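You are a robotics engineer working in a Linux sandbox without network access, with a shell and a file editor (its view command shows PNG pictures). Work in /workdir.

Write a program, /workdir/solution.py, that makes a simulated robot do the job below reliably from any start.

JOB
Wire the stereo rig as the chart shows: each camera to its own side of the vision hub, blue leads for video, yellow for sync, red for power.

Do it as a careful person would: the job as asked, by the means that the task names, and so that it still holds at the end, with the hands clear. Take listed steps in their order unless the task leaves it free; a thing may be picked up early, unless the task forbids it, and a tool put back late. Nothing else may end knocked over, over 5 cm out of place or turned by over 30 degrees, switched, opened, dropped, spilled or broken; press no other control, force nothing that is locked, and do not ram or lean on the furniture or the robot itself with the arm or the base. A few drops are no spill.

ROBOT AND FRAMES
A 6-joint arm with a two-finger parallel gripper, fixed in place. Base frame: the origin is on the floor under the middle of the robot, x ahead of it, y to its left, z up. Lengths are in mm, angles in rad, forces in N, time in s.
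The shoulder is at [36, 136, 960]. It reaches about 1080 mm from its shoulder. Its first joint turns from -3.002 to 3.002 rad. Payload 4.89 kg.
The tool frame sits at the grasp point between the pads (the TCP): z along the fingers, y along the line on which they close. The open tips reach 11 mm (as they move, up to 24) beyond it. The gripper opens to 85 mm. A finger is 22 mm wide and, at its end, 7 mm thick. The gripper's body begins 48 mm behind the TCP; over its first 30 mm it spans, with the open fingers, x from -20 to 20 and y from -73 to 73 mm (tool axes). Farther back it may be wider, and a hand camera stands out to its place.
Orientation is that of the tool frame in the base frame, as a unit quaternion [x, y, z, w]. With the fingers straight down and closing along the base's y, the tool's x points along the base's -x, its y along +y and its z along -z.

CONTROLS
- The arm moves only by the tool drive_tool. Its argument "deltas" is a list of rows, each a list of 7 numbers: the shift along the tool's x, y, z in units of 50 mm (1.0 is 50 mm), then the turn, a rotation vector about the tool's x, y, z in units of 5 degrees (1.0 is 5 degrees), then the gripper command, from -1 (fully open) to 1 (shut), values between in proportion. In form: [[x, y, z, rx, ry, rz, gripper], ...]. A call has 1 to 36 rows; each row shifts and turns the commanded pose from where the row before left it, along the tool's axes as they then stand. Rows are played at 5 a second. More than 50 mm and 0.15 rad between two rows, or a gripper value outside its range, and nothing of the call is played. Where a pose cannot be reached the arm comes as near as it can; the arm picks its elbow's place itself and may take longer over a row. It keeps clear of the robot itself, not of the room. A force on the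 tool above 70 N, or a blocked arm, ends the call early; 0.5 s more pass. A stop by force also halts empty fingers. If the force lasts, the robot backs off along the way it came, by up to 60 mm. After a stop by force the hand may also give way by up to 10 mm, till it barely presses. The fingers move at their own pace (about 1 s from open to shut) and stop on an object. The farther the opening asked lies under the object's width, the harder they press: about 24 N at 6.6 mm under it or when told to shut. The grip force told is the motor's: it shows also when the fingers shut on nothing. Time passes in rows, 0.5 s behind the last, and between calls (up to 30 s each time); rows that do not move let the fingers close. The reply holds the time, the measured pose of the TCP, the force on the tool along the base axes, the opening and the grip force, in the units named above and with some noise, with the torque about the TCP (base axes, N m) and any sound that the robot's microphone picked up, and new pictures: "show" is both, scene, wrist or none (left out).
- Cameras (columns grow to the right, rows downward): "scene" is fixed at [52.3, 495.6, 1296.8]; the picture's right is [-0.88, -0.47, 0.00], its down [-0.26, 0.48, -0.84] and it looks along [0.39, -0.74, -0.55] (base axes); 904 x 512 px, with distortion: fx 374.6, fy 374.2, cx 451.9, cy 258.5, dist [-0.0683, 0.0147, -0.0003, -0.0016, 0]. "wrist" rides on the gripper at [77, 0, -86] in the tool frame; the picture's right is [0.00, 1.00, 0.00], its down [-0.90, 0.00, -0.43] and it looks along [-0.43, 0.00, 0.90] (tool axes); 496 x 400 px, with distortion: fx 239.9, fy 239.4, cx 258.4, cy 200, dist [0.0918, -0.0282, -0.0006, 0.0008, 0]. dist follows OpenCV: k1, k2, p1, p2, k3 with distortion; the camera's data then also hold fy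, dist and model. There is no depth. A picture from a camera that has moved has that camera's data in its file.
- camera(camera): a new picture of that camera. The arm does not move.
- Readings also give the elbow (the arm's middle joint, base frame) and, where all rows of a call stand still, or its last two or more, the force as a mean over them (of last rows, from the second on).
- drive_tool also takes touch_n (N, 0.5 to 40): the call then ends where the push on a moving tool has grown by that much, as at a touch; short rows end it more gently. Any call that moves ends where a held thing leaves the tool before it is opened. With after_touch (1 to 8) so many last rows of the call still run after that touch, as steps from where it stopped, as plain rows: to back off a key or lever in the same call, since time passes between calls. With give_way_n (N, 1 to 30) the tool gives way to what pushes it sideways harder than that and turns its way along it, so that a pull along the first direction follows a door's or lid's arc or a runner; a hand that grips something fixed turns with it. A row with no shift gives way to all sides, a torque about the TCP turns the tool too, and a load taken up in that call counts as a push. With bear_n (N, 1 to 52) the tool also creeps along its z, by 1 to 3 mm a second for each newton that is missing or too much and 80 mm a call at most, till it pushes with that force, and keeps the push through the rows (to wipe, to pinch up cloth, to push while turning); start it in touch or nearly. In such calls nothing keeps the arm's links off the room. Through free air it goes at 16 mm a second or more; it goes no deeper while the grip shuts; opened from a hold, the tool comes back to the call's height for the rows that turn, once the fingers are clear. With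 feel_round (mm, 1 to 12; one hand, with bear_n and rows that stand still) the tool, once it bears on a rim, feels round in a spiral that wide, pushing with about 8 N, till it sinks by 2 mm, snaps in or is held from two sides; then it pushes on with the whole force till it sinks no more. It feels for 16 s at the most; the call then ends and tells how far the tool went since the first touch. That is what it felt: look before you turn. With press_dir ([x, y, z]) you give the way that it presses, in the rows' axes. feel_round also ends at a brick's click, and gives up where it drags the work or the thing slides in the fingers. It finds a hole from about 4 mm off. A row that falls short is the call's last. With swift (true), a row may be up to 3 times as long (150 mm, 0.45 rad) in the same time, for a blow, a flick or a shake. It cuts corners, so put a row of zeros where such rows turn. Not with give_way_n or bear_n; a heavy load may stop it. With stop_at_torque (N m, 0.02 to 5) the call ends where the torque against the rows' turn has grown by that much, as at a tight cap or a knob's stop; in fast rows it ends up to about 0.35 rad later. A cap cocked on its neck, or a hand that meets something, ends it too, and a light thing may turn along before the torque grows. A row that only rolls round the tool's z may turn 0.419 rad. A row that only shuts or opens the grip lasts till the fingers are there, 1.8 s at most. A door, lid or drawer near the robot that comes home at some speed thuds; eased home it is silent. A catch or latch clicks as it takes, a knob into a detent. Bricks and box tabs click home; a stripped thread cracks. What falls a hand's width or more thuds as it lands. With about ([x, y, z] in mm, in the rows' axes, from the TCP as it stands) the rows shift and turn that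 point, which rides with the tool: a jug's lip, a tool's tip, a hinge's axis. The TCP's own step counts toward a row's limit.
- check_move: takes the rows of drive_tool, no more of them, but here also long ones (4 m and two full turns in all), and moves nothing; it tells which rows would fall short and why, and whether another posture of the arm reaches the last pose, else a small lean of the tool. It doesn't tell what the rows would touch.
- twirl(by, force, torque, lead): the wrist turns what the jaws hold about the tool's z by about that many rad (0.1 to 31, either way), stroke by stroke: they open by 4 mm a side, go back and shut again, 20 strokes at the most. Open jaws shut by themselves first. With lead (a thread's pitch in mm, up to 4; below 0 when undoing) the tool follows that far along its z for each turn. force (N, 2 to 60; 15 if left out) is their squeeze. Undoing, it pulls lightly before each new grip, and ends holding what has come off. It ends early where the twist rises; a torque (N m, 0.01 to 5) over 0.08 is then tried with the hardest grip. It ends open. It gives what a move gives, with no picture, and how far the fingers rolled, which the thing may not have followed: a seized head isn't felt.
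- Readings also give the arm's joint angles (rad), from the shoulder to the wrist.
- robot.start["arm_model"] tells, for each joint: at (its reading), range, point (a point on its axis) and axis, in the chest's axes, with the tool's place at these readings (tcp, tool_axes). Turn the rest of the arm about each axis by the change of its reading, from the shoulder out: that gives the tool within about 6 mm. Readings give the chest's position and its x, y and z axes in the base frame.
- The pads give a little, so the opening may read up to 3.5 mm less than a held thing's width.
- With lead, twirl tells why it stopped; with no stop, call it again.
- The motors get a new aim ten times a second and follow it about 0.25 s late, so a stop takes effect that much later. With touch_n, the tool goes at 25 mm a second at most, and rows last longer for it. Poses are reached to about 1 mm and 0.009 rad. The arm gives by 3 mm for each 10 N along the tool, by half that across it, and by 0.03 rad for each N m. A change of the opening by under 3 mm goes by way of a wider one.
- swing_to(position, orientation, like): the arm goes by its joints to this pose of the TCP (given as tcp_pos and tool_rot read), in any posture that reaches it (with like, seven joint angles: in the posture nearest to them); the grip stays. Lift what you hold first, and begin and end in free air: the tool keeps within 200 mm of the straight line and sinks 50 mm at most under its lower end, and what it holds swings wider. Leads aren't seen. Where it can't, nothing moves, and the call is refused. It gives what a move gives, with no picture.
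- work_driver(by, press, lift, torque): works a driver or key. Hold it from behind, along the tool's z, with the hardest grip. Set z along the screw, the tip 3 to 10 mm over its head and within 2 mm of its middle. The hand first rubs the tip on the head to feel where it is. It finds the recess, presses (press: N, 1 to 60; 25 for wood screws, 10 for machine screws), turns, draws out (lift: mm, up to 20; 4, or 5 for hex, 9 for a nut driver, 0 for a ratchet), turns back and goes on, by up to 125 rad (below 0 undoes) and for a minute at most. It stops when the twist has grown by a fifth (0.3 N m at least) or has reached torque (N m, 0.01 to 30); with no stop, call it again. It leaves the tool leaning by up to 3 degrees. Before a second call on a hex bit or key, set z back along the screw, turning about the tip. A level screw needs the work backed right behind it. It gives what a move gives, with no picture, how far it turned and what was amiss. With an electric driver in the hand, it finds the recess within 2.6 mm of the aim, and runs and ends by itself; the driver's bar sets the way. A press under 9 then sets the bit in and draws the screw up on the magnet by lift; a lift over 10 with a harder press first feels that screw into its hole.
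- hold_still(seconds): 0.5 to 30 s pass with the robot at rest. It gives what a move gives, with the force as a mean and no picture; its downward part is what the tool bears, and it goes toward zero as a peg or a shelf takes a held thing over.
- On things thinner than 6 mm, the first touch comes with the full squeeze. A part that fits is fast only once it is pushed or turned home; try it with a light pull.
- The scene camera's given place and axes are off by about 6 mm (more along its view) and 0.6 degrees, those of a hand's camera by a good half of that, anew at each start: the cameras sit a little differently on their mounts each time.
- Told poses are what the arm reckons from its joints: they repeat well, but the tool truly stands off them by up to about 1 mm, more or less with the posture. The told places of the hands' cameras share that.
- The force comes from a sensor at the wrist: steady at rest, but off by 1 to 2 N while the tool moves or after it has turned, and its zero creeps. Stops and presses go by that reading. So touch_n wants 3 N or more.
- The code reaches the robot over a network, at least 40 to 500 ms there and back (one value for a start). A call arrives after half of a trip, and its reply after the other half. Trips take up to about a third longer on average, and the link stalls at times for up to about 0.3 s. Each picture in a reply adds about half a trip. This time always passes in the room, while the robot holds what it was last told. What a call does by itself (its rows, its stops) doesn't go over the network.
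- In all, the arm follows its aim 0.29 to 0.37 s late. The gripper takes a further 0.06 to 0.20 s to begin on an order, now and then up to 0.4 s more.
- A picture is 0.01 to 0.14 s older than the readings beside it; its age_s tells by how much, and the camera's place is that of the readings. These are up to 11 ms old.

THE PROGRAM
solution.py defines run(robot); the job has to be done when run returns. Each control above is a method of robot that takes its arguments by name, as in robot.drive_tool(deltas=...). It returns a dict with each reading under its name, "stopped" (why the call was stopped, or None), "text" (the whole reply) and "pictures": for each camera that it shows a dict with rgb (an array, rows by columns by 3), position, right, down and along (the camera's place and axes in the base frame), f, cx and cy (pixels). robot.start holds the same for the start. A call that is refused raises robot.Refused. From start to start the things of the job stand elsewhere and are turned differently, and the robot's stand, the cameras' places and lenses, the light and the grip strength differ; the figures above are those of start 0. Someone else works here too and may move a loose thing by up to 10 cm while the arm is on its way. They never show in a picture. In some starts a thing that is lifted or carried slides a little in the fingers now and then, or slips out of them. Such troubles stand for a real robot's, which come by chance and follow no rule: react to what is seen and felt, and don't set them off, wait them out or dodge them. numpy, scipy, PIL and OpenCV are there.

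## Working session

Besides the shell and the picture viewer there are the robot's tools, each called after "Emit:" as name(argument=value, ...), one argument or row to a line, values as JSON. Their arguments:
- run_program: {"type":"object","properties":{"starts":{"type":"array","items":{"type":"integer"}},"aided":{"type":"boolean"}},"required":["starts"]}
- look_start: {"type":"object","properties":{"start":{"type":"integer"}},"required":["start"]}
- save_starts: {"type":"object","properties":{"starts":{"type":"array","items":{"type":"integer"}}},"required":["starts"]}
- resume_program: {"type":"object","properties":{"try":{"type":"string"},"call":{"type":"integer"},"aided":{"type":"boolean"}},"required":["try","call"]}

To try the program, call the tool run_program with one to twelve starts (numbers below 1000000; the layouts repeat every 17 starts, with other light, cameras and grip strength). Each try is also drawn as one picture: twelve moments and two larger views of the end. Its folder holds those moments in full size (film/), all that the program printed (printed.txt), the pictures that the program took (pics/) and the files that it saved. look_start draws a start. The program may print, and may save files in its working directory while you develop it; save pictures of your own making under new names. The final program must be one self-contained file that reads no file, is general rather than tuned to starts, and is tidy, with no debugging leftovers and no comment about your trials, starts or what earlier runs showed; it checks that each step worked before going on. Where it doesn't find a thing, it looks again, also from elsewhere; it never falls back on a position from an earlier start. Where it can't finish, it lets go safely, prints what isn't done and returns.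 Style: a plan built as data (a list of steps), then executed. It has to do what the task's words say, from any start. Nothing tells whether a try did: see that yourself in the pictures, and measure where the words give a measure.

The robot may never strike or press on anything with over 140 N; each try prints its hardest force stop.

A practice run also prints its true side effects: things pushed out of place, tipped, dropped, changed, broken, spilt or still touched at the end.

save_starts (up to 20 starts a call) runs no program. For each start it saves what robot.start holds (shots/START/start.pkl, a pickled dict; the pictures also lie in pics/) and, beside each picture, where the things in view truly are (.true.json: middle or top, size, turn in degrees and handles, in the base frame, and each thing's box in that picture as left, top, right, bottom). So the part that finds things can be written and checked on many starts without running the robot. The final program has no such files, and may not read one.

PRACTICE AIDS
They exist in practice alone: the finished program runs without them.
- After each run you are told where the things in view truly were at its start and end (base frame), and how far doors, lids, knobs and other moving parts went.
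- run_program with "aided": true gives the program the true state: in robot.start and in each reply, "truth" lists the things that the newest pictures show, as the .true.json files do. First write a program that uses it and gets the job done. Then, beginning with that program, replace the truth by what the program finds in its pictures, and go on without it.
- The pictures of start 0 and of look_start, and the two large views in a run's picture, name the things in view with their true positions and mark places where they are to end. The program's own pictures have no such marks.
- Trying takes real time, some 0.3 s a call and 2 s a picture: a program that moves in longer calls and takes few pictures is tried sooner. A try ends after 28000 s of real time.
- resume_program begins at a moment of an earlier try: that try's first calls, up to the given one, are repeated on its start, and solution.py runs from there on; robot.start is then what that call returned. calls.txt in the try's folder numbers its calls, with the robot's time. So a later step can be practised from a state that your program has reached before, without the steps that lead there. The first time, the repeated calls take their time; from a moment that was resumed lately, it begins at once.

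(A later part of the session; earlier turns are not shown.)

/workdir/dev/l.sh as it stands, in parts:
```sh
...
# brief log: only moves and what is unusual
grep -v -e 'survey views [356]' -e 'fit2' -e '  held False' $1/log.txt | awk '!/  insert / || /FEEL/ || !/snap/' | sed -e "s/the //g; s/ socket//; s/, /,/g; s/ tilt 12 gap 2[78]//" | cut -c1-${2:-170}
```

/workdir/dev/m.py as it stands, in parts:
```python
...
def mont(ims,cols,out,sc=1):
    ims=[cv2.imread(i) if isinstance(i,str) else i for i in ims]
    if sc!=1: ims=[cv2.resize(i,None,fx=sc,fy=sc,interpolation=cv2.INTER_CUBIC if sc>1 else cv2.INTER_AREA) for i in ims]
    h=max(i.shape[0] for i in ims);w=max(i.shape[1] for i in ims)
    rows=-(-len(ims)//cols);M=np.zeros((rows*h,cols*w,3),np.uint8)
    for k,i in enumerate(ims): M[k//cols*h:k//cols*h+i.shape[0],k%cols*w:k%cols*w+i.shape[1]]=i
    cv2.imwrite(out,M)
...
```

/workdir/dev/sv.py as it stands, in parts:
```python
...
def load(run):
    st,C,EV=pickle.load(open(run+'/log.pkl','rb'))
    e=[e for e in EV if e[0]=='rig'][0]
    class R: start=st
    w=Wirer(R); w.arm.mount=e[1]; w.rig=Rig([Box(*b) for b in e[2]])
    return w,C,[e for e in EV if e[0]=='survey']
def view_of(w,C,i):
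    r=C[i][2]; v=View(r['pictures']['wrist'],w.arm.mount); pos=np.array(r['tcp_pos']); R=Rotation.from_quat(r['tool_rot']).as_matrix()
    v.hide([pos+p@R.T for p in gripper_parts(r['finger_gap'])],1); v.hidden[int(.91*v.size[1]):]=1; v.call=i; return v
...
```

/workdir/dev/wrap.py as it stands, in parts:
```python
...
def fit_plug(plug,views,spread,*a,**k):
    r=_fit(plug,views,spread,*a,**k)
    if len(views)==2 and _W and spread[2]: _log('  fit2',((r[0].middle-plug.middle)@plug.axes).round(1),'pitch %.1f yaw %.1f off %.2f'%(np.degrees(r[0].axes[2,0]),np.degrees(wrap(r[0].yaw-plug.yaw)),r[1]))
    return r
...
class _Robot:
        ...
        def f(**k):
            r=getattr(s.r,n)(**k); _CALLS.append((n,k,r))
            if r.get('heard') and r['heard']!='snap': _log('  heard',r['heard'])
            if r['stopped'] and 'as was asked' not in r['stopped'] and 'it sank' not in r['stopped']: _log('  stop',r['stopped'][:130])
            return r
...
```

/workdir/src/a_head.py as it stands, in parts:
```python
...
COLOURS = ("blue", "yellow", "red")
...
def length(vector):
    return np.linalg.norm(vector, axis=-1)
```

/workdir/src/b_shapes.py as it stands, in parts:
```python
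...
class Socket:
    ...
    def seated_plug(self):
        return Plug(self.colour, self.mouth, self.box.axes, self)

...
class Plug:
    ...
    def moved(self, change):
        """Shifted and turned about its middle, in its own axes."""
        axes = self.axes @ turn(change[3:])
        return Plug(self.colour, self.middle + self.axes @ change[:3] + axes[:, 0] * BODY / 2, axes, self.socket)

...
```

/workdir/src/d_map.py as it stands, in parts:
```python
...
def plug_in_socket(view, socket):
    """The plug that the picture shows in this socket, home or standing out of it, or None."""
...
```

View /workdir/dev/o.png

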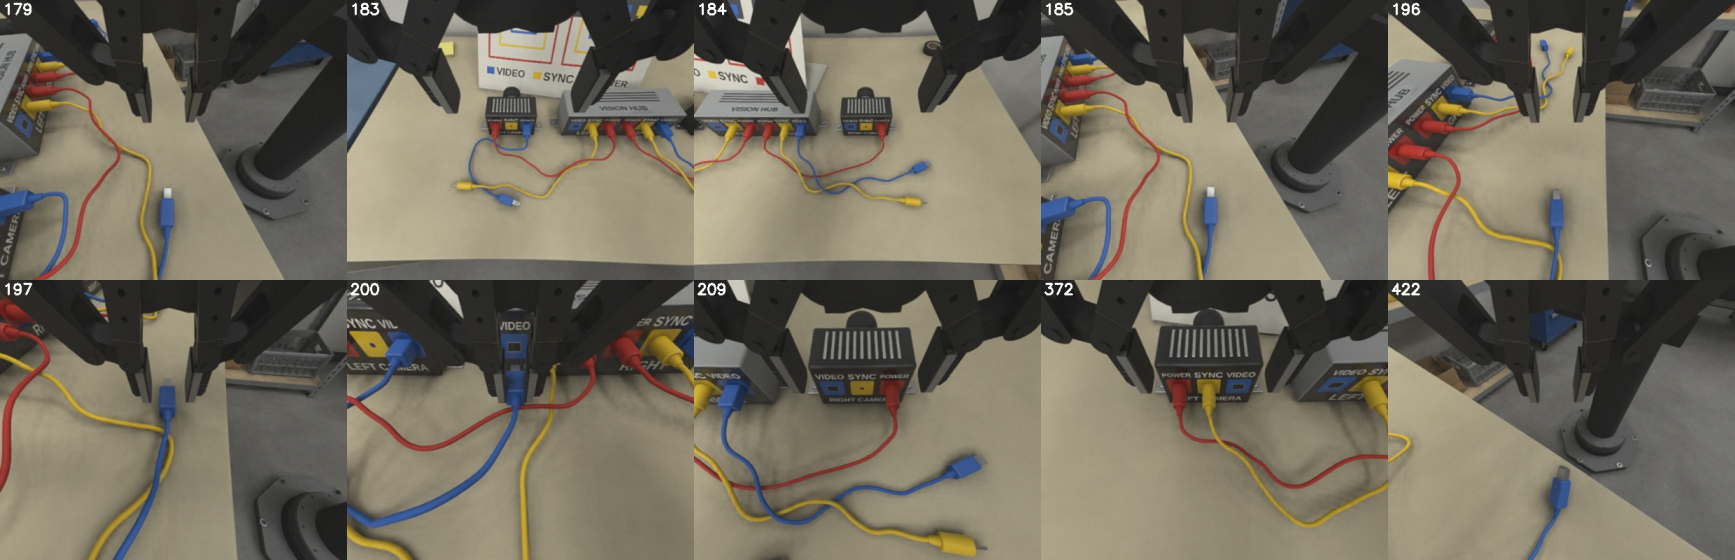

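```bash
cd /workdir && cat > dev/t23.py <<'EOF'
__name__='x'; exec(open('/workdir/dev/sv.py').read())
w,C,S=load('runs/015_start4'); ims=[]
for i in (209,372):
    v=view_of(w,C,i); box=min(w.rig.boxes,key=lambda b:length(b.origin-v.position))
    for s in w.rig.sockets:
        if s.box is box:
            plug_in_socket(v,s)
            print(s,[(((s.mouth-f.front)@f.axes).round(1)[:2].tolist(),round(o,2)) for f,o in [fit_plug(s.seated_plug().moved([-o,0,0,0,0,0]),[v],[4,1,0,0,0,0]) for o in (0,5,10)]])
    ims+=[v.rgb[::-1,::-1,::-1].astype(np.uint8),(np.dstack([v.soft[c] for c in COLOURS])*200+55*v.hidden[...,None]).astype(np.uint8)[::-1,::-1]]
mont([cv2.resize(np.ascontiguousarray(i[90:260,150:330]),None,fx=2,fy=2) for i in ims],4,'dev/o.png')
EOF
python3 dev/t23.py; grep -h "  held" runs/015*/log.txt | cut -d' ' -f5- | cut -c1-34 | sed 's/held False//' | xargs -d'\n' -n4; grep seen runs/015*/log.txt | grep -v TROU| cut -c10-
```

```text
the right camera's blue socket [([18.5, 1.4], 0.0), ([18.7, -0.4], 0.0), ([16.8, -0.0], 0.0)]
the right camera's yellow socket [([-0.0, 0.0], 0.0), ([5.0, -0.0], 0.0), ([10.0, -0.0], 0.0)]
the right camera's red socket [([-0.3, -0.3], 0.0), ([-0.2, -0.3], 0.0), ([-0.2, -0.3], 0.0)]
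the left camera's red socket [([0.5, 2.1], 0.01), ([0.6, 2.1], 0.01), ([0.6, 2.1], 0.01)]
the left camera's yellow socket [([1.4, 0.3], 0.0), ([1.5, 0.3], 0.0), ([1.5, 0.3], 0.0)]
the left camera's blue socket [([-0.0, 2.2], 0.12), ([5.0, 2.7], 0.11), ([11.4, -0.0], 0.0)]
 [-0.1 -6.7] 0.5 off 0.0  [0.4 0.4] 0.9 off 0.00   [ 0.  -6.9] -0.8 off 0.  [-0.3 -5.9] 1.4 off 0.0
 [-0.4 -6.6] 0.6 off 0.0  [-0.2 -5.9] 1.5 off 0.0  [0.2 0.8] 1.1 off 0.01   [ 0.1 -5.4] 1.7 off 0.2
 [-0.2  0.9] -0.7 off 0.  [ 0.2 -5.6] 1.1 off 0.0  [  0.  -11.7] -2.5 off   [0.1 1.7] 2.1 off 0.00 
 [ 0.1 -2.4] -0.5 off 0.  [ 0.3 -1.3] -0.5 off 0.  [0.  0.5] -1.5 off 0.01  [-0.  -2.1] -0.5 off 0.
 [ 0.1 -5.2] 0.3 off 0.0  [0.1 0.3] -1.0 off 0.00  [ 0.1 -0.8] -1.6 off 0.  [ 0.  -1.2] -0.2 off 0.
 [0.3 0.1] -0.0 off 0.00  [0.5 0.6] -1.1 off 0.00  [ 0.4 -2.9] -1.0 off 0.  [0.3 1.1] -0.4 off 0.00
 [0.  0.6] -1.3 off 0.00  [0.2 1.7] -1.0 off 0.01  [ 0.7 -3.1] -1.6 off 0.  [ 0.7 -6.2] 0.5 off 0.0
 [  0.3 -11. ] -1.4 off   [ 0.5 -1.1] -0.6 off 0.  [ 0.7 -0.7] 0.3 off 0.0  [ 0.2 -5.7] -0.5 off 0.
 [0.9 0. ] 0.4 off 0.00   [ 0.5 -0.6] -2.8 off 0.  [ 0.6 -1. ] -1.1 off 0.  [ 0.6 -0.5] -1.6 off 0.
 [ 0.6 -2.5] -0.7 off 0.  [0.7 0.5] 0.6 off 0.00 
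start16/log.txt:[418 1291s]   seen right camera [0.0, 0.9, 0.3]
start16/log.txt:[419 1294s]   seen hub [0.1, 0.3, 0.2, 0.0, 0.4, 0.9]
start16/log.txt:[420 1298s]   seen left camera [0.0, 0.8, 0.5]
start4/log.txt:[210 576s]   seen right camera [None, 0.0, 0.0]
start4/log.txt:[361 966s]   seen right camera [0.0, 1.0, 0.0]
start4/log.txt:[362 969s]   seen hub [0.0, 0.9, 0.1, 0.2, 1.0, 0.5]
start4/log.txt:[373 996s]   seen left camera [0.6, 1.4, 11.4]
start9/log.txt:[218 653s]   seen right camera [0.1, 1.9, 0.8]
start9/log.txt:[219 656s]   seen hub [0.4, 1.3, 0.5, 1.5, 1.3, 0.8]
start9/log.txt:[220 659s]   seen left camera [0.2, 1.7, 0.2]
```

View /workdir/dev/o.png

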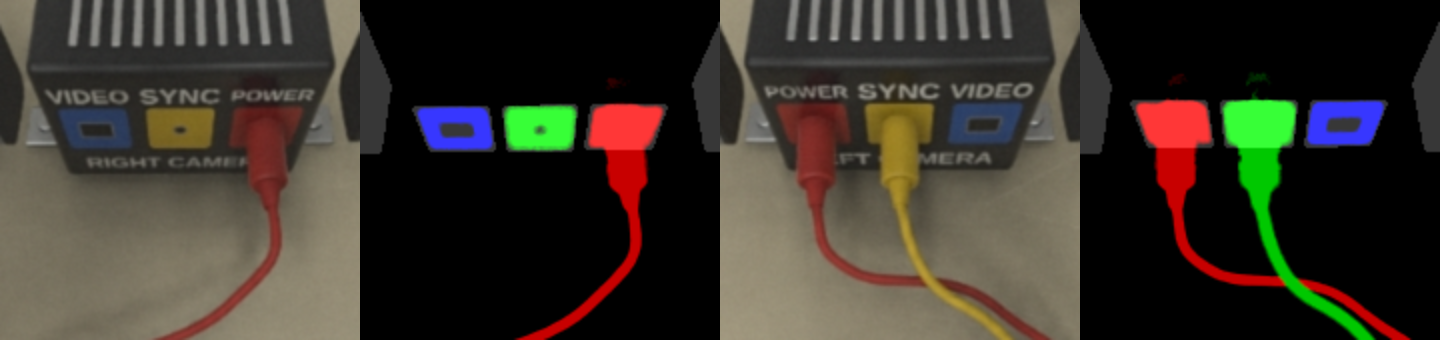

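```bash
cd /workdir; ls; ls src dev; wc -l src/*; cat dev/build.sh
```

```text
dev
pics
runs
shots
solution.py
src
start0
dev:
base0.py
build.sh
c.py
col.py
drags.pkl
ds.py
ds2.py
l.sh
lib.py
m.py
m0.png
m1.png
m2.png
mont.py
mw.png
o.png
o_blue.png
o_red.png
o_yellow.png
old1
picks.pkl
resume.py
sub.py
sv.py
t1.py
t10.py
t10b.py
t11.py
t12.py
t13.py
t14.py
t15.py
t2.py
t20.py
t21.py
t22.py
t23.py
t3.py
t4.py
t5.py
t6.py
t7.py
t8.py
t9.py
tri.py
wrap.py
x1.py
x2.py
x3.py
z.png
z.py

src:
a_head.py
b_shapes.py
c_view.py
d_map.py
e_arm.py
f_plan.py
g_work.py
   74 src/a_head.py
  162 src/b_shapes.py
  143 src/c_view.py
  333 src/d_map.py
  131 src/e_arm.py
  310 src/f_plan.py
  438 src/g_work.py
 1591 total
#!/bin/bash
cd /workdir; cat src/*.py > solution.py; [ "$1" = final ] || cat dev/wrap.py >> solution.py; python3 -c "import solution"
```

```bash
cd /workdir; cat src/a_*.py src/b_*.py
```

```text
"""Wire the stereo rig: six leads, twelve plugs, each pushed in till it clicks.

Lengths are in mm, angles in rad, places in the base frame unless said otherwise.
"""
from collections import Counter
from dataclasses import dataclass

import cv2
import numpy as np
from scipy import ndimage, sparse
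from scipy.optimize import least_squares
from scipy.sparse.csgraph import dijkstra
from scipy.spatial.transform import Rotation

# ---------------------------------------------------------------- the parts

COLOURS = ("blue", "yellow", "red")
SIDES = ("left", "right")
LINKS = [(side, colour) for side in SIDES for colour in COLOURS]
BENCH_HEIGHT = 740.0            # nominal; measured before anything is gripped
SOCKET_HEIGHT = 40.8            # above the bench
SQUARE = 14.0                   # half the side of a socket's coloured square
BODY, BOOT, RADIUS = 26.8, 11.2, 7.5
PIN = {"blue": 13.0, "yellow": 14.0, "red": 10.0}
WIDTH = {"blue": 16.0, "yellow": 15.0, "red": 15.0}
CABLE = 310.0                   # from boot to boot, along the cable

# Each box: half width, depth, height, and its sockets as (side, colour, offset to the left).
BOXES = {
    "hub": (116.0, 75.0, 76.0, [("left", "blue", 90), ("left", "yellow", 55), ("left", "red", 20),
                                ("right", "red", -20), ("right", "yellow", -55), ("right", "blue", -90)]),
    "left camera": (56.0, 60.0, 76.0, [("left", "red", 35), ("left", "yellow", 0), ("left", "blue", -35)]),
    "right camera": (56.0, 60.0, 76.0, [("right", "blue", 35), ("right", "yellow", 0), ("right", "red", -35)]),
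}
CAMERA_OFFSET = {"left camera": 235.0, "right camera": -235.0}    # roughly, from the hub's middle
UP, FLAT = np.array([0.0, 0.0, 1.0]), np.array([1.0, 1.0, 0.0])


class Trouble(Exception):
    """A step did not work out."""


# ---------------------------------------------------------------- geometry

def heading(yaw):
    return np.array([np.cos(yaw), np.sin(yaw), 0.0])


def bearing(vector):
    return float(np.arctan2(vector[1], vector[0]))


def wrap(angle):
    return (angle + np.pi) % (2 * np.pi) - np.pi


def turn(vector):
    return Rotation.from_rotvec(vector).as_matrix()


def frame(yaw, pitch=0.0, roll=0.0):
    """Axes whose x points along yaw, raised by pitch."""
    return Rotation.from_euler("ZYX", [yaw, -pitch, roll]).as_matrix()


def tool_axes(yaw, tilt=0.0, roll=0.0):
    """Fingers down and tilted towards yaw, with the hand camera behind them."""
    return frame(yaw, 0.0, roll) @ frame(0.0, tilt) @ np.diag([-1.0, 1.0, -1.0])


def length(vector):
    return np.linalg.norm(vector, axis=-1)


def arc_lengths(course):
    return np.r_[0, np.cumsum(length(np.diff(course, axis=0)))]


def prism(outline, half_width):
    """Corners of a (y, z) outline drawn out along x."""
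    return np.array([(x, y, z) for y, z in outline for x in (-half_width, half_width)], float)


def finger_tip(gap):
    """How far the finger tips reach beyond the TCP at this opening."""
    return np.sqrt(57.5 ** 2 - (gap / 2 - 5.7) ** 2) - 33.4


def gripper_parts(gap):
    """The gripper as convex parts in the tool frame."""
    h, tip = gap / 2, finger_tip(gap)
    knuckle = (60 + 0.1 * gap, -63 - 0.28 * gap)
    finger = [
        prism([(h, tip), (h + 7.5, tip), (h + 8.5, tip - 38), (h, tip - 38)], 11.0),
        prism([(h + 8, tip - 16), (h + 15, tip - 26), (h + 16, tip - 50), (h + 1, tip - 50)], 11.0),
        prism([(h + 8, tip - 38), (h + 30, tip - 45), (h + 30, tip - 57), (h + 8, tip - 51)], 12.0),
        prism([(h + 30, tip - 46), (knuckle[0] + 4, knuckle[1] + 3), (knuckle[0] - 8, knuckle[1] - 7),
               (h + 20, tip - 55)], 12.0),
        prism([(h + 2, tip - 39), (h + 14, tip - 40), (20, -80), (7, -78)], 19.5),
    ]
    return finger + [part * [1, -1, 1] for part in finger]


def hand_points(gap, between=(0.2, 0.4, 0.6, 0.8)):
    """Points all over the outside of the hand, its camera and the wrist, in the tool frame."""
    parts = gripper_parts(gap) + [
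        prism([(-45, -72), (45, -72), (45, -200), (-45, -200)], 42.0),
        prism([(-22, -76), (22, -76), (22, -122), (-22, -122)], 24.0) + [85, 0, 0],
    ]
    points = []
    for corners in parts:
        first, second = np.triu_indices(len(corners), 1)
        points += [corners] + [corners[first] * (1 - t) + corners[second] * t for t in between]
    return np.vstack(points)


def plug_parts(colour):
    """Body and boot as convex parts. The origin is the middle of the body's front, x is along the pin."""
    angles = np.linspace(0, 2 * np.pi, 20, endpoint=False)

    def ring(x, radius):
        return np.c_[np.full(len(angles), x), radius * np.cos(angles), radius * np.sin(angles)]

    if colour == "blue":            # a block with bevelled edges
        half = np.array([BODY, WIDTH[colour] - 0.2, 2 * RADIUS + 0.3]) / 2
        body = np.vstack([CUBE * (half - 1.1 * (1 - axis)) for axis in np.eye(3)]) - [BODY / 2, 0, 0]
    else:
        body = np.vstack([ring(0, RADIUS - 0.07), ring(-BODY, RADIUS - 0.07)])
    return [body, np.vstack([ring(-BODY, 4.6), ring(-BODY - BOOT - 2, 2.5)])]


CUBE = prism([(-1, -1), (-1, 1), (1, -1), (1, 1)], 1)
PLUG_PARTS = {colour: plug_parts(colour) for colour in COLOURS}


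@dataclass(eq=False)
class Box:
    """The hub or a camera. Its origin is the middle of its row of sockets; x points into it."""
    name: str
    origin: np.ndarray
    yaw: float

    @property
    def axes(self):
        return frame(self.yaw)

    @property
    def layout(self):
        return BOXES[self.name][3]

    def at(self, offset):
        return self.origin + offset * heading(self.yaw + np.pi / 2)

    def bounds(self):
        half, depth, height, _ = BOXES[self.name]
        return np.array([0, -half, -SOCKET_HEIGHT]), np.array([depth, half, height - SOCKET_HEIGHT])

    def corners(self):
        low, high = self.bounds()
        return self.origin + ((low + high) / 2 + CUBE * (high - low) / 2) @ self.axes.T

    def distance(self, points):
        """Signed distance to the housing and to the screwed-down tabs at its ends."""
        local = (points - self.origin) @ self.axes
        low, high = self.bounds()
        tabs = low + [5, -22, 0], np.array([high[0] - 5, high[1] + 22, low[2] + 5])
        beyond = [np.maximum(start - local, local - stop) for start, stop in ((low, high), tabs)]
        return np.minimum(*(length(np.maximum(by, 0)) + np.minimum(by.max(axis=-1), 0) for by in beyond))


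@dataclass(eq=False)
class Socket:
    box: Box
    side: str
    colour: str
    offset: float
    filled: bool = False

    @property
    def mouth(self):
        return self.box.at(self.offset)

    def seated_plug(self):
        return Plug(self.colour, self.mouth, self.box.axes, self)

    def __str__(self):
        owner = f"hub's {self.side}" if self.box.name == "hub" else f"{self.box.name}'s"
        return f"the {owner} {self.colour} socket"


@dataclass(eq=False)
class Plug:
    colour: str
    front: np.ndarray
    axes: np.ndarray
    socket: Socket = None

    @property
    def yaw(self):
        return bearing(self.axes[:, 0])

    @property
    def pitch(self):
        return float(np.arcsin(self.axes[2, 0]))

    def behind(self, distance):
        return self.front - distance * self.axes[:, 0]

    @property
    def middle(self):
        return self.behind(BODY / 2)

    @property
    def tail(self):
        return self.behind(BODY + BOOT)

    def parts(self):
        return [self.front + part @ self.axes.T for part in PLUG_PARTS[self.colour]]

    def footprint(self):
        body = [(x, y, 0) for x in np.arange(-BODY, 1, 2) for y in np.linspace(-RADIUS, RADIUS, 9)]
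        pin = [(x, y, 0) for x in np.arange(2, PIN[self.colour] + 1, 2) for y in (-3, 0, 3)]
        return self.front + np.array(body + pin) @ self.axes.T

    def moved(self, change):
        """Shifted and turned about its middle, in its own axes."""
        axes = self.axes @ turn(change[3:])
        return Plug(self.colour, self.middle + self.axes @ change[:3] + axes[:, 0] * BODY / 2, axes, self.socket)

    def seen_from(self, origin, axes):
        return Plug(self.colour, (self.front - origin) @ axes, axes.T @ self.axes)

    def carried_by(self, origin, axes):
        return Plug(self.colour, origin + axes @ self.front, axes @ self.axes)
```

```bash
cd /workdir; cat src/c_*.py src/d_*.py
```

```text
# ---------------------------------------------------------------- pictures

class View:
    """A picture with its camera, and how much each pixel looks blue, yellow or red."""

    def __init__(self, picture, mount=np.zeros(6)):
        self.told = (np.array(picture["position"], float),
                     np.array([picture["right"], picture["down"], picture["along"]], float).T)
        self.remount(mount)
        self.focal = np.array([picture["f"], picture.get("fy", picture["f"])])
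        self.centre = np.array([picture["cx"], picture["cy"]])
        self.dist = np.array(picture.get("dist", np.zeros(5)), float)
        self.rgb = np.asarray(picture["rgb"], np.float32)
        self.size = np.array(self.rgb.shape[1::-1])
        self.hidden = np.zeros(self.rgb.shape[:2], np.float32)
        red, green, blue = self.rgb.transpose(2, 0, 1)
        self.chroma = {"blue": blue - red, "yellow": green - blue, "red": red - green}
        brightness = self.rgb.max(axis=2) + 15
        halfway = {"blue": 0.19, "yellow": 0.30, "red": 0.31}
        self.soft = {colour: np.clip(0.5 + (self.chroma[colour] / brightness - halfway[colour]) / 0.22, 0, 1)
                     for colour in COLOURS}

    def remount(self, mount):
        """Correct the told camera pose by a shift and a turn in the camera's own axes."""
        self.position = self.told[0] + self.told[1] @ mount[:3]
        self.axes = self.told[1] @ turn(mount[3:])

    def project(self, points):
        local = (points - self.position) @ self.axes
        depth = np.maximum(local[..., 2], 1e-3)
        x, y = local[..., 0] / depth, local[..., 1] / depth
        shrink = 1 / np.maximum(1, np.hypot(x, y) / 1.8)     # the lens model folds back far outside the picture
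        x, y = x * shrink, y * shrink
        r2 = x * x + y * y
        k1, k2, p1, p2, k3 = self.dist
        radial = 1 + r2 * (k1 + r2 * (k2 + r2 * k3))
        return np.stack([x * radial + 2 * p1 * x * y + p2 * (r2 + 2 * x * x),
                         y * radial + p1 * (r2 + 2 * y * y) + 2 * p2 * x * y], -1) * self.focal + self.centre

    def on_level(self, pixels, height):
        """Where the rays of these pixels meet a level plane."""
        plain = (np.reshape(pixels, (-1, 1, 2)) - self.centre) / self.focal
        plain = cv2.undistortPoints(plain, np.eye(3), self.dist).reshape(-1, 2)
        rays = np.c_[plain, np.ones(len(plain))] @ self.axes.T
        return self.position + rays * (height - self.position[2]) / np.minimum(rays[:, 2:], -1e-3)

    def sampler(self, points):
        """A function that reads an image at a 2-D array of points."""
        pixels = self.project(points).astype(np.float32)
        return lambda image, outside=0.0: cv2.remap(image, pixels, None, cv2.INTER_LINEAR, borderValue=outside)

    def outline(self, parts, margin):
        """Mask of convex parts, grown by so many pixels."""
        mask = np.zeros(self.hidden.shape, np.uint8)
        for part in parts:
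            hull = cv2.convexHull(np.round(self.project(part)).astype(np.int32))
            cv2.fillConvexPoly(mask, hull, 1)
            if margin:
                cv2.polylines(mask, [hull], True, 1, 2 * margin)
        return mask.astype(np.float32)

    def hide(self, parts, margin):
        self.hidden = np.maximum(self.hidden, self.outline(parts, margin))


def match_box(view, name, height, near, reach, yaws):
    """The box's pose that best explains a row of coloured squares, and a score up to 1."""
    layout = BOXES[name][3]
    offsets = np.array([offset for _, _, offset in layout], float)
    yellow = cv2.morphologyEx((view.soft["yellow"] > 0.5).astype(np.uint8), cv2.MORPH_OPEN, np.ones((3, 3)))
    blobs = cv2.connectedComponentsWithStats(yellow)[3][1:]
    anchors = view.on_level(blobs, height) if len(blobs) else np.zeros((0, 3))
    poses = [(anchor - offset * heading(yaw + np.pi / 2), yaw)
             for anchor in anchors[length(anchors[:, :2] - near[:2]) < reach]
             for _, colour, offset in layout if colour == "yellow" for yaw in yaws(anchor)]
    if not poses:
        return None, 0.0
    origins = np.array([origin for origin, _ in poses])[:, None]
    lefts = np.array([heading(yaw + np.pi / 2) for _, yaw in poses])[:, None]

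    def mean_at(image, offset, spots):
        spots = np.array(spots, float)
        return view.sampler(origins + lefts * (offset + spots[:, :1]) + UP * spots[:, 1:])(image).mean(axis=1)

    inside = [(y, z) for y in (-10, 0, 10) for z in (-10, 0, 10) if y or z]
    outside = [(y, z) for y in (-8, 8) for z in (-22, 22)]
    scores = np.array([mean_at(view.soft[colour], offset, inside) - mean_at(view.soft[colour], offset, outside)
                       for (_, colour, _), offset in zip(layout, offsets)])
    scores = 0.7 * scores.mean(axis=0) + 0.3 * scores.min(axis=0)
    best = int(np.argmax(scores))
    return Box(name, *poses[best]), float(scores[best])


def match_hub(view, height):
    """The hub, anywhere within reach and roughly facing the robot."""
    return match_box(view, "hub", height, np.zeros(3), 1120.0,
                     lambda anchor: bearing(anchor) + np.radians(np.arange(-45, 46, 1.5)))


def square_pixel(view, socket):
    """The pixel at the middle of a socket's coloured square, or None if that isn't seen whole."""
    sight = socket.mouth - view.position
    if sight @ heading(socket.box.yaw) < 0.45 * length(sight):
        return None
    step = 0.5
    across, up = np.meshgrid(*[np.arange(-28, 28.1, step)] * 2)
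    points = socket.mouth + across[..., None] * socket.box.axes[:, 1] + up[..., None] * UP
    read = view.sampler(points)
    labels, _ = ndimage.label(ndimage.binary_opening(read(view.soft[socket.colour]) > 0.4, iterations=3))
    central = labels[(np.abs(across) < SQUARE) & (np.abs(up) < SQUARE) & (labels > 0)]
    if not len(central):
        return None
    blob = labels == np.bincount(central).argmax()
    whole = ndimage.binary_fill_holes(blob)
    around = ndimage.binary_dilation(whole, iterations=5)
    chroma = read(view.chroma[socket.colour])
    weight = np.clip((chroma / np.median(chroma[blob]) - 0.25) / 0.5, 0, 1) * around
    weight[ndimage.binary_erosion(whole, iterations=6)] = 1
    rim = (np.abs(across) > 27) | (np.abs(up) > 27)
    area = weight.sum() * step ** 2 / (2 * SQUARE) ** 2
    if not 0.85 < area < 1.15 or (whole & rim).any() or read(view.hidden, 1.0)[around].max() > 0.5:
        return None
    return view.project(np.tensordot(weight, points, 2) / weight.sum())


def adjust_rig(boxes, sightings):
    """Fit the boxes' poses and the hand camera's mounting to the squares seen. Gives (mounting, error)."""
    first = np.r_[np.zeros(6), boxes[0].origin[2], np.ravel([(*box.origin[:2], box.yaw) for box in boxes])]
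    spread = np.r_[[3.0] * 3, [0.006] * 3, 20.0, [30.0, 30.0, 0.2] * len(boxes)]

    def misfit(values):
        for box, (x, y, yaw) in zip(boxes, values[7:].reshape(-1, 3)):
            box.origin, box.yaw = np.array([x, y, values[6]]), yaw
        errors = []
        for view, sockets, pixels in sightings:
            view.remount(values[:6])
            errors.append((view.project(np.array([socket.mouth for socket in sockets])) - pixels).ravel())
        return np.concatenate([0.4 * (values - first) / spread] + errors)

    values = least_squares(misfit, first, x_scale=spread, loss="soft_l1", f_scale=0.7).x
    return values[:6], float(np.median(np.abs(misfit(values)[len(first):])))


# ---------------------------------------------------------------- plugs and leads in the pictures

def outline_distance(view, parts, pixels):
    """Signed distance, in pixels, to the outline of convex parts."""
    distances = []
    for part in parts:
        corners = view.project(part)
        hull = corners[cv2.convexHull(corners.astype(np.float32), returnPoints=False).ravel()]
        edges = np.roll(hull, -1, axis=0) - hull
        normals = np.c_[edges[:, 1], -edges[:, 0]] / np.maximum(length(edges), 1e-9)[:, None]
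        distances.append((pixels @ normals.T - (hull * normals).sum(axis=1)).max(axis=1))
    return np.min(distances, axis=0)


def fit_plug(plug, views, spread, rounds=(1.6, 0.6)):
    """Fit a plug's outline to the pictures. Gives the plug and the share of its outline that is off.

    spread tells how far it may shift and turn along its own axes; a zero holds that value fixed.
    """
    spread = np.array(spread, float)
    free = spread > 0
    change, off = np.zeros(6), 1.0
    for blur in rounds:
        evidence = []
        for view in views:
            parts = plug.moved(change).parts()
            corners = view.project(np.vstack(parts))
            low = np.maximum(corners.min(axis=0) - 8, 0).astype(int)
            high = np.minimum(corners.max(axis=0) + 9, view.size).astype(int)
            if (high <= low).any():
                continue
            pixels = np.mgrid[low[0]:high[0], low[1]:high[1]].reshape(2, -1).T
            keep = np.abs(outline_distance(view, parts[:1], pixels)) < 1.5 + 3 * blur
            pixels = pixels[keep & (view.hidden[pixels[:, 1], pixels[:, 0]] < 0.5)]
            own = view.soft[plug.colour][pixels[:, 1], pixels[:, 0]]
            others = sum(view.soft[colour][pixels[:, 1], pixels[:, 0]] for colour in COLOURS) - own
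            evidence.append((view, pixels[others < 0.3], own[others < 0.3]))
        if sum(len(own) for _, _, own in evidence) < 40:
            return plug, 1.0

        def misfit(values):
            change[free] = values
            parts = plug.moved(change).parts()
            return np.concatenate([values / spread[free]] + [
                0.5 - 0.5 * np.tanh(outline_distance(view, parts, pixels) / blur) - own
                for view, pixels, own in evidence])

        best = least_squares(misfit, change[free], x_scale=spread[free], loss="soft_l1", f_scale=0.5,
                             max_nfev=20, ftol=1e-4).x
        off = float(np.mean(np.abs(misfit(best)[free.sum():]) > 0.7))
    return plug.moved(change), off


def spot_plugs(view, colour, level, zone):
    """Rough poses of the plugs that lie on the bench in this picture, with scores up to 1."""
    own = view.soft[colour] * (1 - view.hidden)
    thickness = cv2.distanceTransform((own > 0.5).astype(np.uint8), cv2.DIST_L2, 5)
    rows, columns = np.nonzero((thickness > 2.5) & (thickness >= ndimage.maximum_filter(thickness, 3) - 0.5))
    if not len(rows):
        return []
    spots = view.on_level(np.c_[columns, rows], level + RADIUS)
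    scale = (spots - view.position) @ view.axes[:, 2] / view.focal[0]
    spots = spots[(thickness[rows, columns] * scale > 5.5) & zone(spots)]
    spots = spots[np.unique(np.round(spots / 1.5), axis=0, return_index=True)[1]][:4000]
    if not len(spots):
        return []
    body = [(x, y, 0) for x in (-12, -6, 0, 6, 12) for y in (-5, 0, 5)]
    cord = [(x, 0, 0) for x in (-20, -23, -26, -29, -32)]
    around = [(x, y, 0) for x in (-10, 0, 10) for y in (-14, 14)] + [(-25, y, 0) for y in (-8, 8)]
    ahead = [(x, y, 0) for x in (23, 27) for y in (-3, 0, 3)]
    yaws = np.radians(np.arange(0, 360, 5))
    scores = np.array([sum(weight * view.sampler(spots[:, None] + np.array(samples) @ frame(yaw).T)(own).mean(axis=1)
                           for samples, weight in ((body, 0.7), (cord, 0.3), (around, -0.3), (ahead, -0.2)))
                       for yaw in yaws])
    found = []
    for index in np.argsort(-scores.max(axis=0)):
        score, yaw = scores[:, index].max(), yaws[scores[:, index].argmax()]
        taken = any((np.abs((spots[index] - plug.middle) @ plug.axes)[:2] < (28, 12)).all() for plug, _ in found)
        if score > 0.6 and not taken:
            found.append((Plug(colour, spots[index] + heading(yaw) * BODY / 2, frame(yaw)), score))
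    return found[:7]


def plug_in_socket(view, socket):
    """The plug that the picture shows in this socket, home or standing out of it, or None."""
    square = socket.mouth + (CUBE * [0, SQUARE, SQUARE]) @ socket.box.axes.T
    view.hide([square], 1)
    fits = [fit_plug(socket.seated_plug().moved([-out, 0, 0, 0, 0, 0]), [view], [4, 1, 0, 0, 0, 0])
            for out in (0, 5, 10)]
    plug, off = min(fits, key=lambda fit: fit[1])
    out, aside, _ = (socket.mouth - plug.front) @ plug.axes
    if off > 0.15 or abs(aside) > 2.5 or out > PIN[plug.colour]:
        return None
    return socket.seated_plug().moved([-max(out, 0), 0, 0, 0, 0, 0])


def lies_on_side(plug, view):
    """Whether a video plug shows the narrow side of its flat pin. The steel is colder in colour than the bench."""
    across, ahead = np.meshgrid(np.arange(-12, 12.1, 0.5), np.arange(5, 11.1, 1.0))
    points = plug.front + np.dstack([ahead, across, np.full(ahead.shape, 4.0)]) @ plug.axes.T
    red, _, blue = view.sampler(points)(view.rgb).mean(axis=0).T
    warmth = (red - blue) / (red + blue + 10)
    steel, bench = np.median(warmth[20:29]), np.median(np.r_[warmth[:6], warmth[-6:]])
    return bench - steel > 0.04 and 0.5 * np.clip((bench - warmth[6:-6]) / (bench - steel), 0, 1).sum() < 10


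@dataclass(eq=False)
class Lead:
    """Two plugs, loose or seated, and the cable's course from the first to the second."""
    colour: str
    ends: list
    course: np.ndarray
    side: str = None

    @property
    def link(self):
        return self.side, self.colour

    @property
    def loose(self):
        return [plug for plug in self.ends if not plug.socket]

    def mate(self, plug):
        return self.ends[1] if plug is self.ends[0] else self.ends[0]

    def course_from(self, plug):
        return self.course if plug is self.ends[0] else self.course[::-1]


class Rig:
    """The three boxes with their sockets, and the bench in front of them."""

    def __init__(self, boxes):
        self.boxes = boxes
        self.hub = boxes[0]
        self.sockets = [Socket(box, *entry) for box in boxes for entry in box.layout]

    @property
    def level(self):
        return self.hub.origin[2] - SOCKET_HEIGHT

    def local(self, points):
        """(into the boxes, to the left, above the bench) from the hub's middle."""
        return (points - self.hub.origin) @ self.hub.axes + SOCKET_HEIGHT * UP

    def place(self, local):
        return self.hub.origin + (np.asarray(local, float) - SOCKET_HEIGHT * UP) @ self.hub.axes.T

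    def in_front(self, points):
        local = self.local(points)
        return (local[..., 0] > -430) & (local[..., 0] < np.where(np.abs(local[..., 1]) < 310, 55, 150)) \
            & (np.abs(local[..., 1]) < 660)

    def pair(self, link):
        """The hub's socket and the camera's socket that one lead joins."""
        return [socket for socket in self.sockets if (socket.side, socket.colour) == link]

    def linked(self, link):
        return all(socket.filled for socket in self.pair(link))

    def outside_loop(self, link, points):
        """Roughly how far points lie outside the half ellipse that this lead forms when both its ends are in."""
        first, second = (self.local(socket.mouth)[1] for socket in self.pair(link))
        half = abs(first - second) / 2
        depth = np.sqrt(max(2 * (CABLE / np.pi) ** 2 - half ** 2, 0)) + 6
        local = self.local(points)
        out, along = np.maximum(-local[..., 0] - BODY - BOOT, 1), local[..., 1] - (first + second) / 2
        return np.hypot(out, along) * (1 - 1 / np.hypot(out / depth, along / half))

    def seated(self):
        return [socket.seated_plug() for socket in self.sockets if socket.filled]

    def mask(self, view):
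        """Hide the boxes and the seated plugs, whose colours are not those of loose leads."""
        view.hide([box.corners() for box in self.boxes], 0)
        view.hide([plug.parts()[0] for plug in self.seated()], 2)
        return view

    def clearance(self, points):
        """The distance from each point to the nearest box or seated plug."""
        distances = [box.distance(points) for box in self.boxes]
        for plug in self.seated():
            local = (points - plug.front) @ plug.axes
            local[..., 0] -= np.clip(local[..., 0], -BODY - BOOT - 10, 0)
            distances.append(length(local) - RADIUS)
        return np.min(distances, axis=0)


class Survey:
    """What lies on the bench, from a few pictures taken from above."""
    CELL = 2.0

    def __init__(self, rig, views):
        self.rig = rig
        ahead, left = np.meshgrid(np.arange(-430, 150, self.CELL), np.arange(-660, 660, self.CELL), indexing="ij")
        self.cells = rig.place(np.dstack([ahead, left, np.full(ahead.shape, 3.0)]))
        self.zone = rig.in_front(self.cells)
        self.slant = np.full(ahead.shape, np.inf)                # of the best look at each cell
        self.best = {colour: np.zeros(ahead.shape, np.float32) for colour in COLOURS}
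        self.any = {colour: np.zeros(ahead.shape, np.float32) for colour in COLOURS}
        self.plugs, self.free = [], {}
        sighted = sorted((entry for view in views for entry in self.sight_plugs(view)), key=lambda entry: entry[0])
        for _, plug in sighted:
            room = 4 - sum(other.colour == plug.colour for other in self.plugs + rig.seated())
            if room > 0 and not any(other.colour == plug.colour and length(other.middle - plug.middle) < 13
                                    for other in self.plugs):
                self.plugs.append(plug)
        for view in views:
            self.add(view)
        self.leads = [lead for colour in COLOURS for lead in self.trace(colour)]

    def sight_plugs(self, view):
        for colour in COLOURS:
            for rough, score in spot_plugs(view, colour, self.rig.level, self.rig.in_front):
                plug, off = fit_plug(rough, [view], [6, 6, 0, 0, 0, 0.3], rounds=(0.8,))
                covered = view.sampler(plug.parts()[0][None])(view.hidden, 1.0).mean()
                if off < 0.22 and covered < 0.4:
                    yield off + covered - 0.3 * score + length(plug.middle - view.position) / 3000, plug

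    def add(self, view):
        """Enter the cables that a picture shows; the plugs' bodies are left out."""
        read = view.sampler(self.cells)
        seen = self.zone & (read(view.hidden, 1.0) < 0.5)
        sight = self.cells - view.position
        slant = length(sight[..., :2]) / -sight[..., 2] - sight[..., 2] / 400
        better = seen & (slant <= self.slant)
        self.slant[better] = slant[better]
        for colour in COLOURS:
            bodies = view.outline([plug.parts()[0] for plug in self.plugs if plug.colour == colour], 2)
            self.any[colour] = np.maximum(self.any[colour], read(view.soft[colour]) * seen)
            self.best[colour][better] = read(view.soft[colour] * (1 - bodies))[better]

    def cell_of(self, point):
        index = np.round((self.rig.local(point)[..., :2] - (-430, -660)) / self.CELL).astype(int)
        return tuple(np.moveaxis(np.clip(index, 0, np.array(self.zone.shape) - 1), -1, 0))

    def trace(self, colour):
        """Pair up the plugs of one colour by following the cables between them."""
        ends = [plug for plug in self.plugs if plug.colour == colour]
        for side in SIDES:
            filled = [socket for socket in self.rig.pair((side, colour)) if socket.filled]
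            if len(filled) == 1:
                ends.append(filled[0].seated_plug())
        if not ends:
            return []
        own = np.clip(self.any[colour] / 0.5, 0, 1)
        covered = np.isinf(self.slant) | ndimage.binary_dilation(
            sum(self.any[other] for other in COLOURS if other != colour) > 0.3)
        toll = 1 + (1 - own) * np.where(covered, 2.0, 12.0)
        near = own > 0.5
        for end in ends:
            near[self.cell_of(end.tail)] = True
        near = ndimage.distance_transform_edt(~near) * self.CELL < 40
        node = np.full(near.shape, -1)
        node[near] = np.arange(near.sum())
        links = []
        for step in ((0, 1), (1, 0), (1, 1), (1, -1)):
            beside, toll_beside = (np.roll(grid, step, (0, 1)) for grid in (node, toll))
            both = near & (beside >= 0)
            both[[0, -1]] = both[:, [0, -1]] = False
            links.append(((toll + toll_beside)[both] * np.hypot(*step) * self.CELL / 2, node[both], beside[both]))
        weights, starts, stops = (np.concatenate(column) for column in zip(*links))
        tails = [node[self.cell_of(end.tail)] for end in ends]
        totals, previous = dijkstra(sparse.csr_matrix((weights, (starts, stops)), shape=(near.sum(),) * 2),
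                                    directed=False, indices=tails, return_predecessors=True)
        points, options = self.cells[near], {}

        def way_to(i, last):
            nodes = [last]
            while nodes[-1] != tails[i]:
                nodes.append(previous[i, nodes[-1]])
            return points[nodes], ndimage.gaussian_filter1d(points[nodes], 2.0, axis=0, mode="nearest")

        for i in range(len(ends)):
            for j in range(i):
                if np.isinf(totals[i, tails[j]]) or (ends[i].socket and ends[j].socket):
                    continue
                steps, course = way_to(i, tails[j])
                gaps = totals[i, tails[j]] - arc_lengths(steps)[-1]
                doubt = gaps + 4 * max(0.0, abs(arc_lengths(course)[-1] - CABLE) - 25)
                if doubt < 700:
                    options[i, j] = 700 - doubt, Lead(colour, [ends[j], ends[i]], course)
        choices = [[pair] for pair in options] + [[a, b] for a in options for b in options if len({*a, *b}) == 4]
        chosen = max(choices, key=lambda pairs: sum(options[pair][0] for pair in pairs), default=[])
        leads = [options[pair][1] for pair in chosen]
        # where a plug's mate isn't seen, it is taken to lie where the cable is lost from sight
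        for i in sorted(set(range(len(ends))).difference(*chosen), reverse=True):
            followed = np.where((own[near] > 0.5) & (totals[i] < 1.15 * CABLE), totals[i], 0)
            if followed.max() > 0.4 * CABLE and len(leads) < sum(not self.rig.linked((side, colour)) for side in SIDES):
                course = way_to(i, followed.argmax())[1]
                yaw = bearing(course[0] - course[:8][-1])
                guess = Plug(colour, course[0] + (BODY + BOOT) * heading(yaw), frame(yaw))
                leads.append(Lead(colour, [guess, ends[i]], course))
        return leads

    def clutter(self, near, reach, but=None):
        """Points that cables and plugs take up around a place, and which of them are on cables of which colour."""
        row, column = self.cell_of(near)
        span = int(reach / self.CELL)
        window = np.s_[max(row - span, 0):row + span + 1, max(column - span, 0):column + span + 1]
        groups = {colour: self.cells[window][self.best[colour][window] > 0.45] for colour in COLOURS}
        groups["plugs"] = np.vstack([np.zeros((0, 3))] + [
            plug.footprint() for plug in self.plugs
            if plug is not but and length(plug.middle - near) < reach + 30])
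        return groups

    def free_around(self, lead):
        """For each cell, the distance to anything that is not part of this lead."""
        if lead not in self.free:
            own = np.zeros(self.zone.shape, bool)
            own[self.cell_of(np.vstack([lead.course] + [plug.footprint() for plug in lead.ends]))] = True
            own = ndimage.binary_dilation(own, iterations=4)
            taken = np.any([(self.best[colour] > 0.45) & ~(own & (colour == lead.colour)) for colour in COLOURS], 0)
            for plug in self.plugs:
                if plug.colour != lead.colour or all(length(plug.middle - end.middle) > 10 for end in lead.ends):
                    taken[self.cell_of(plug.footprint())] = True
            self.free[lead] = ndimage.distance_transform_edt(~taken) * self.CELL
        return self.free[lead]


def bench_edge(rig, views):
    """Where the bench top ends towards the robot, in the rig's frame."""
    ahead, left = np.meshgrid(np.arange(-60.0, -430, -2), np.arange(-400.0, 400, 8), indexing="ij")
    points = rig.place(np.dstack([ahead, left, 0 * ahead]))
    bare = np.zeros(ahead.shape, bool)
    for view in views:
        read = view.sampler(points)
        seen, warmth = read(view.hidden, 1.0) < 0.5, read(view.chroma["yellow"])
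        bare |= seen & (warmth > 0.5 * np.median(warmth[:40][seen[:40]]))
    ends = np.nonzero(bare.mean(axis=1) < 0.3)[0]
    return float(ahead[ends[0] if len(ends) else -1, 0])
```

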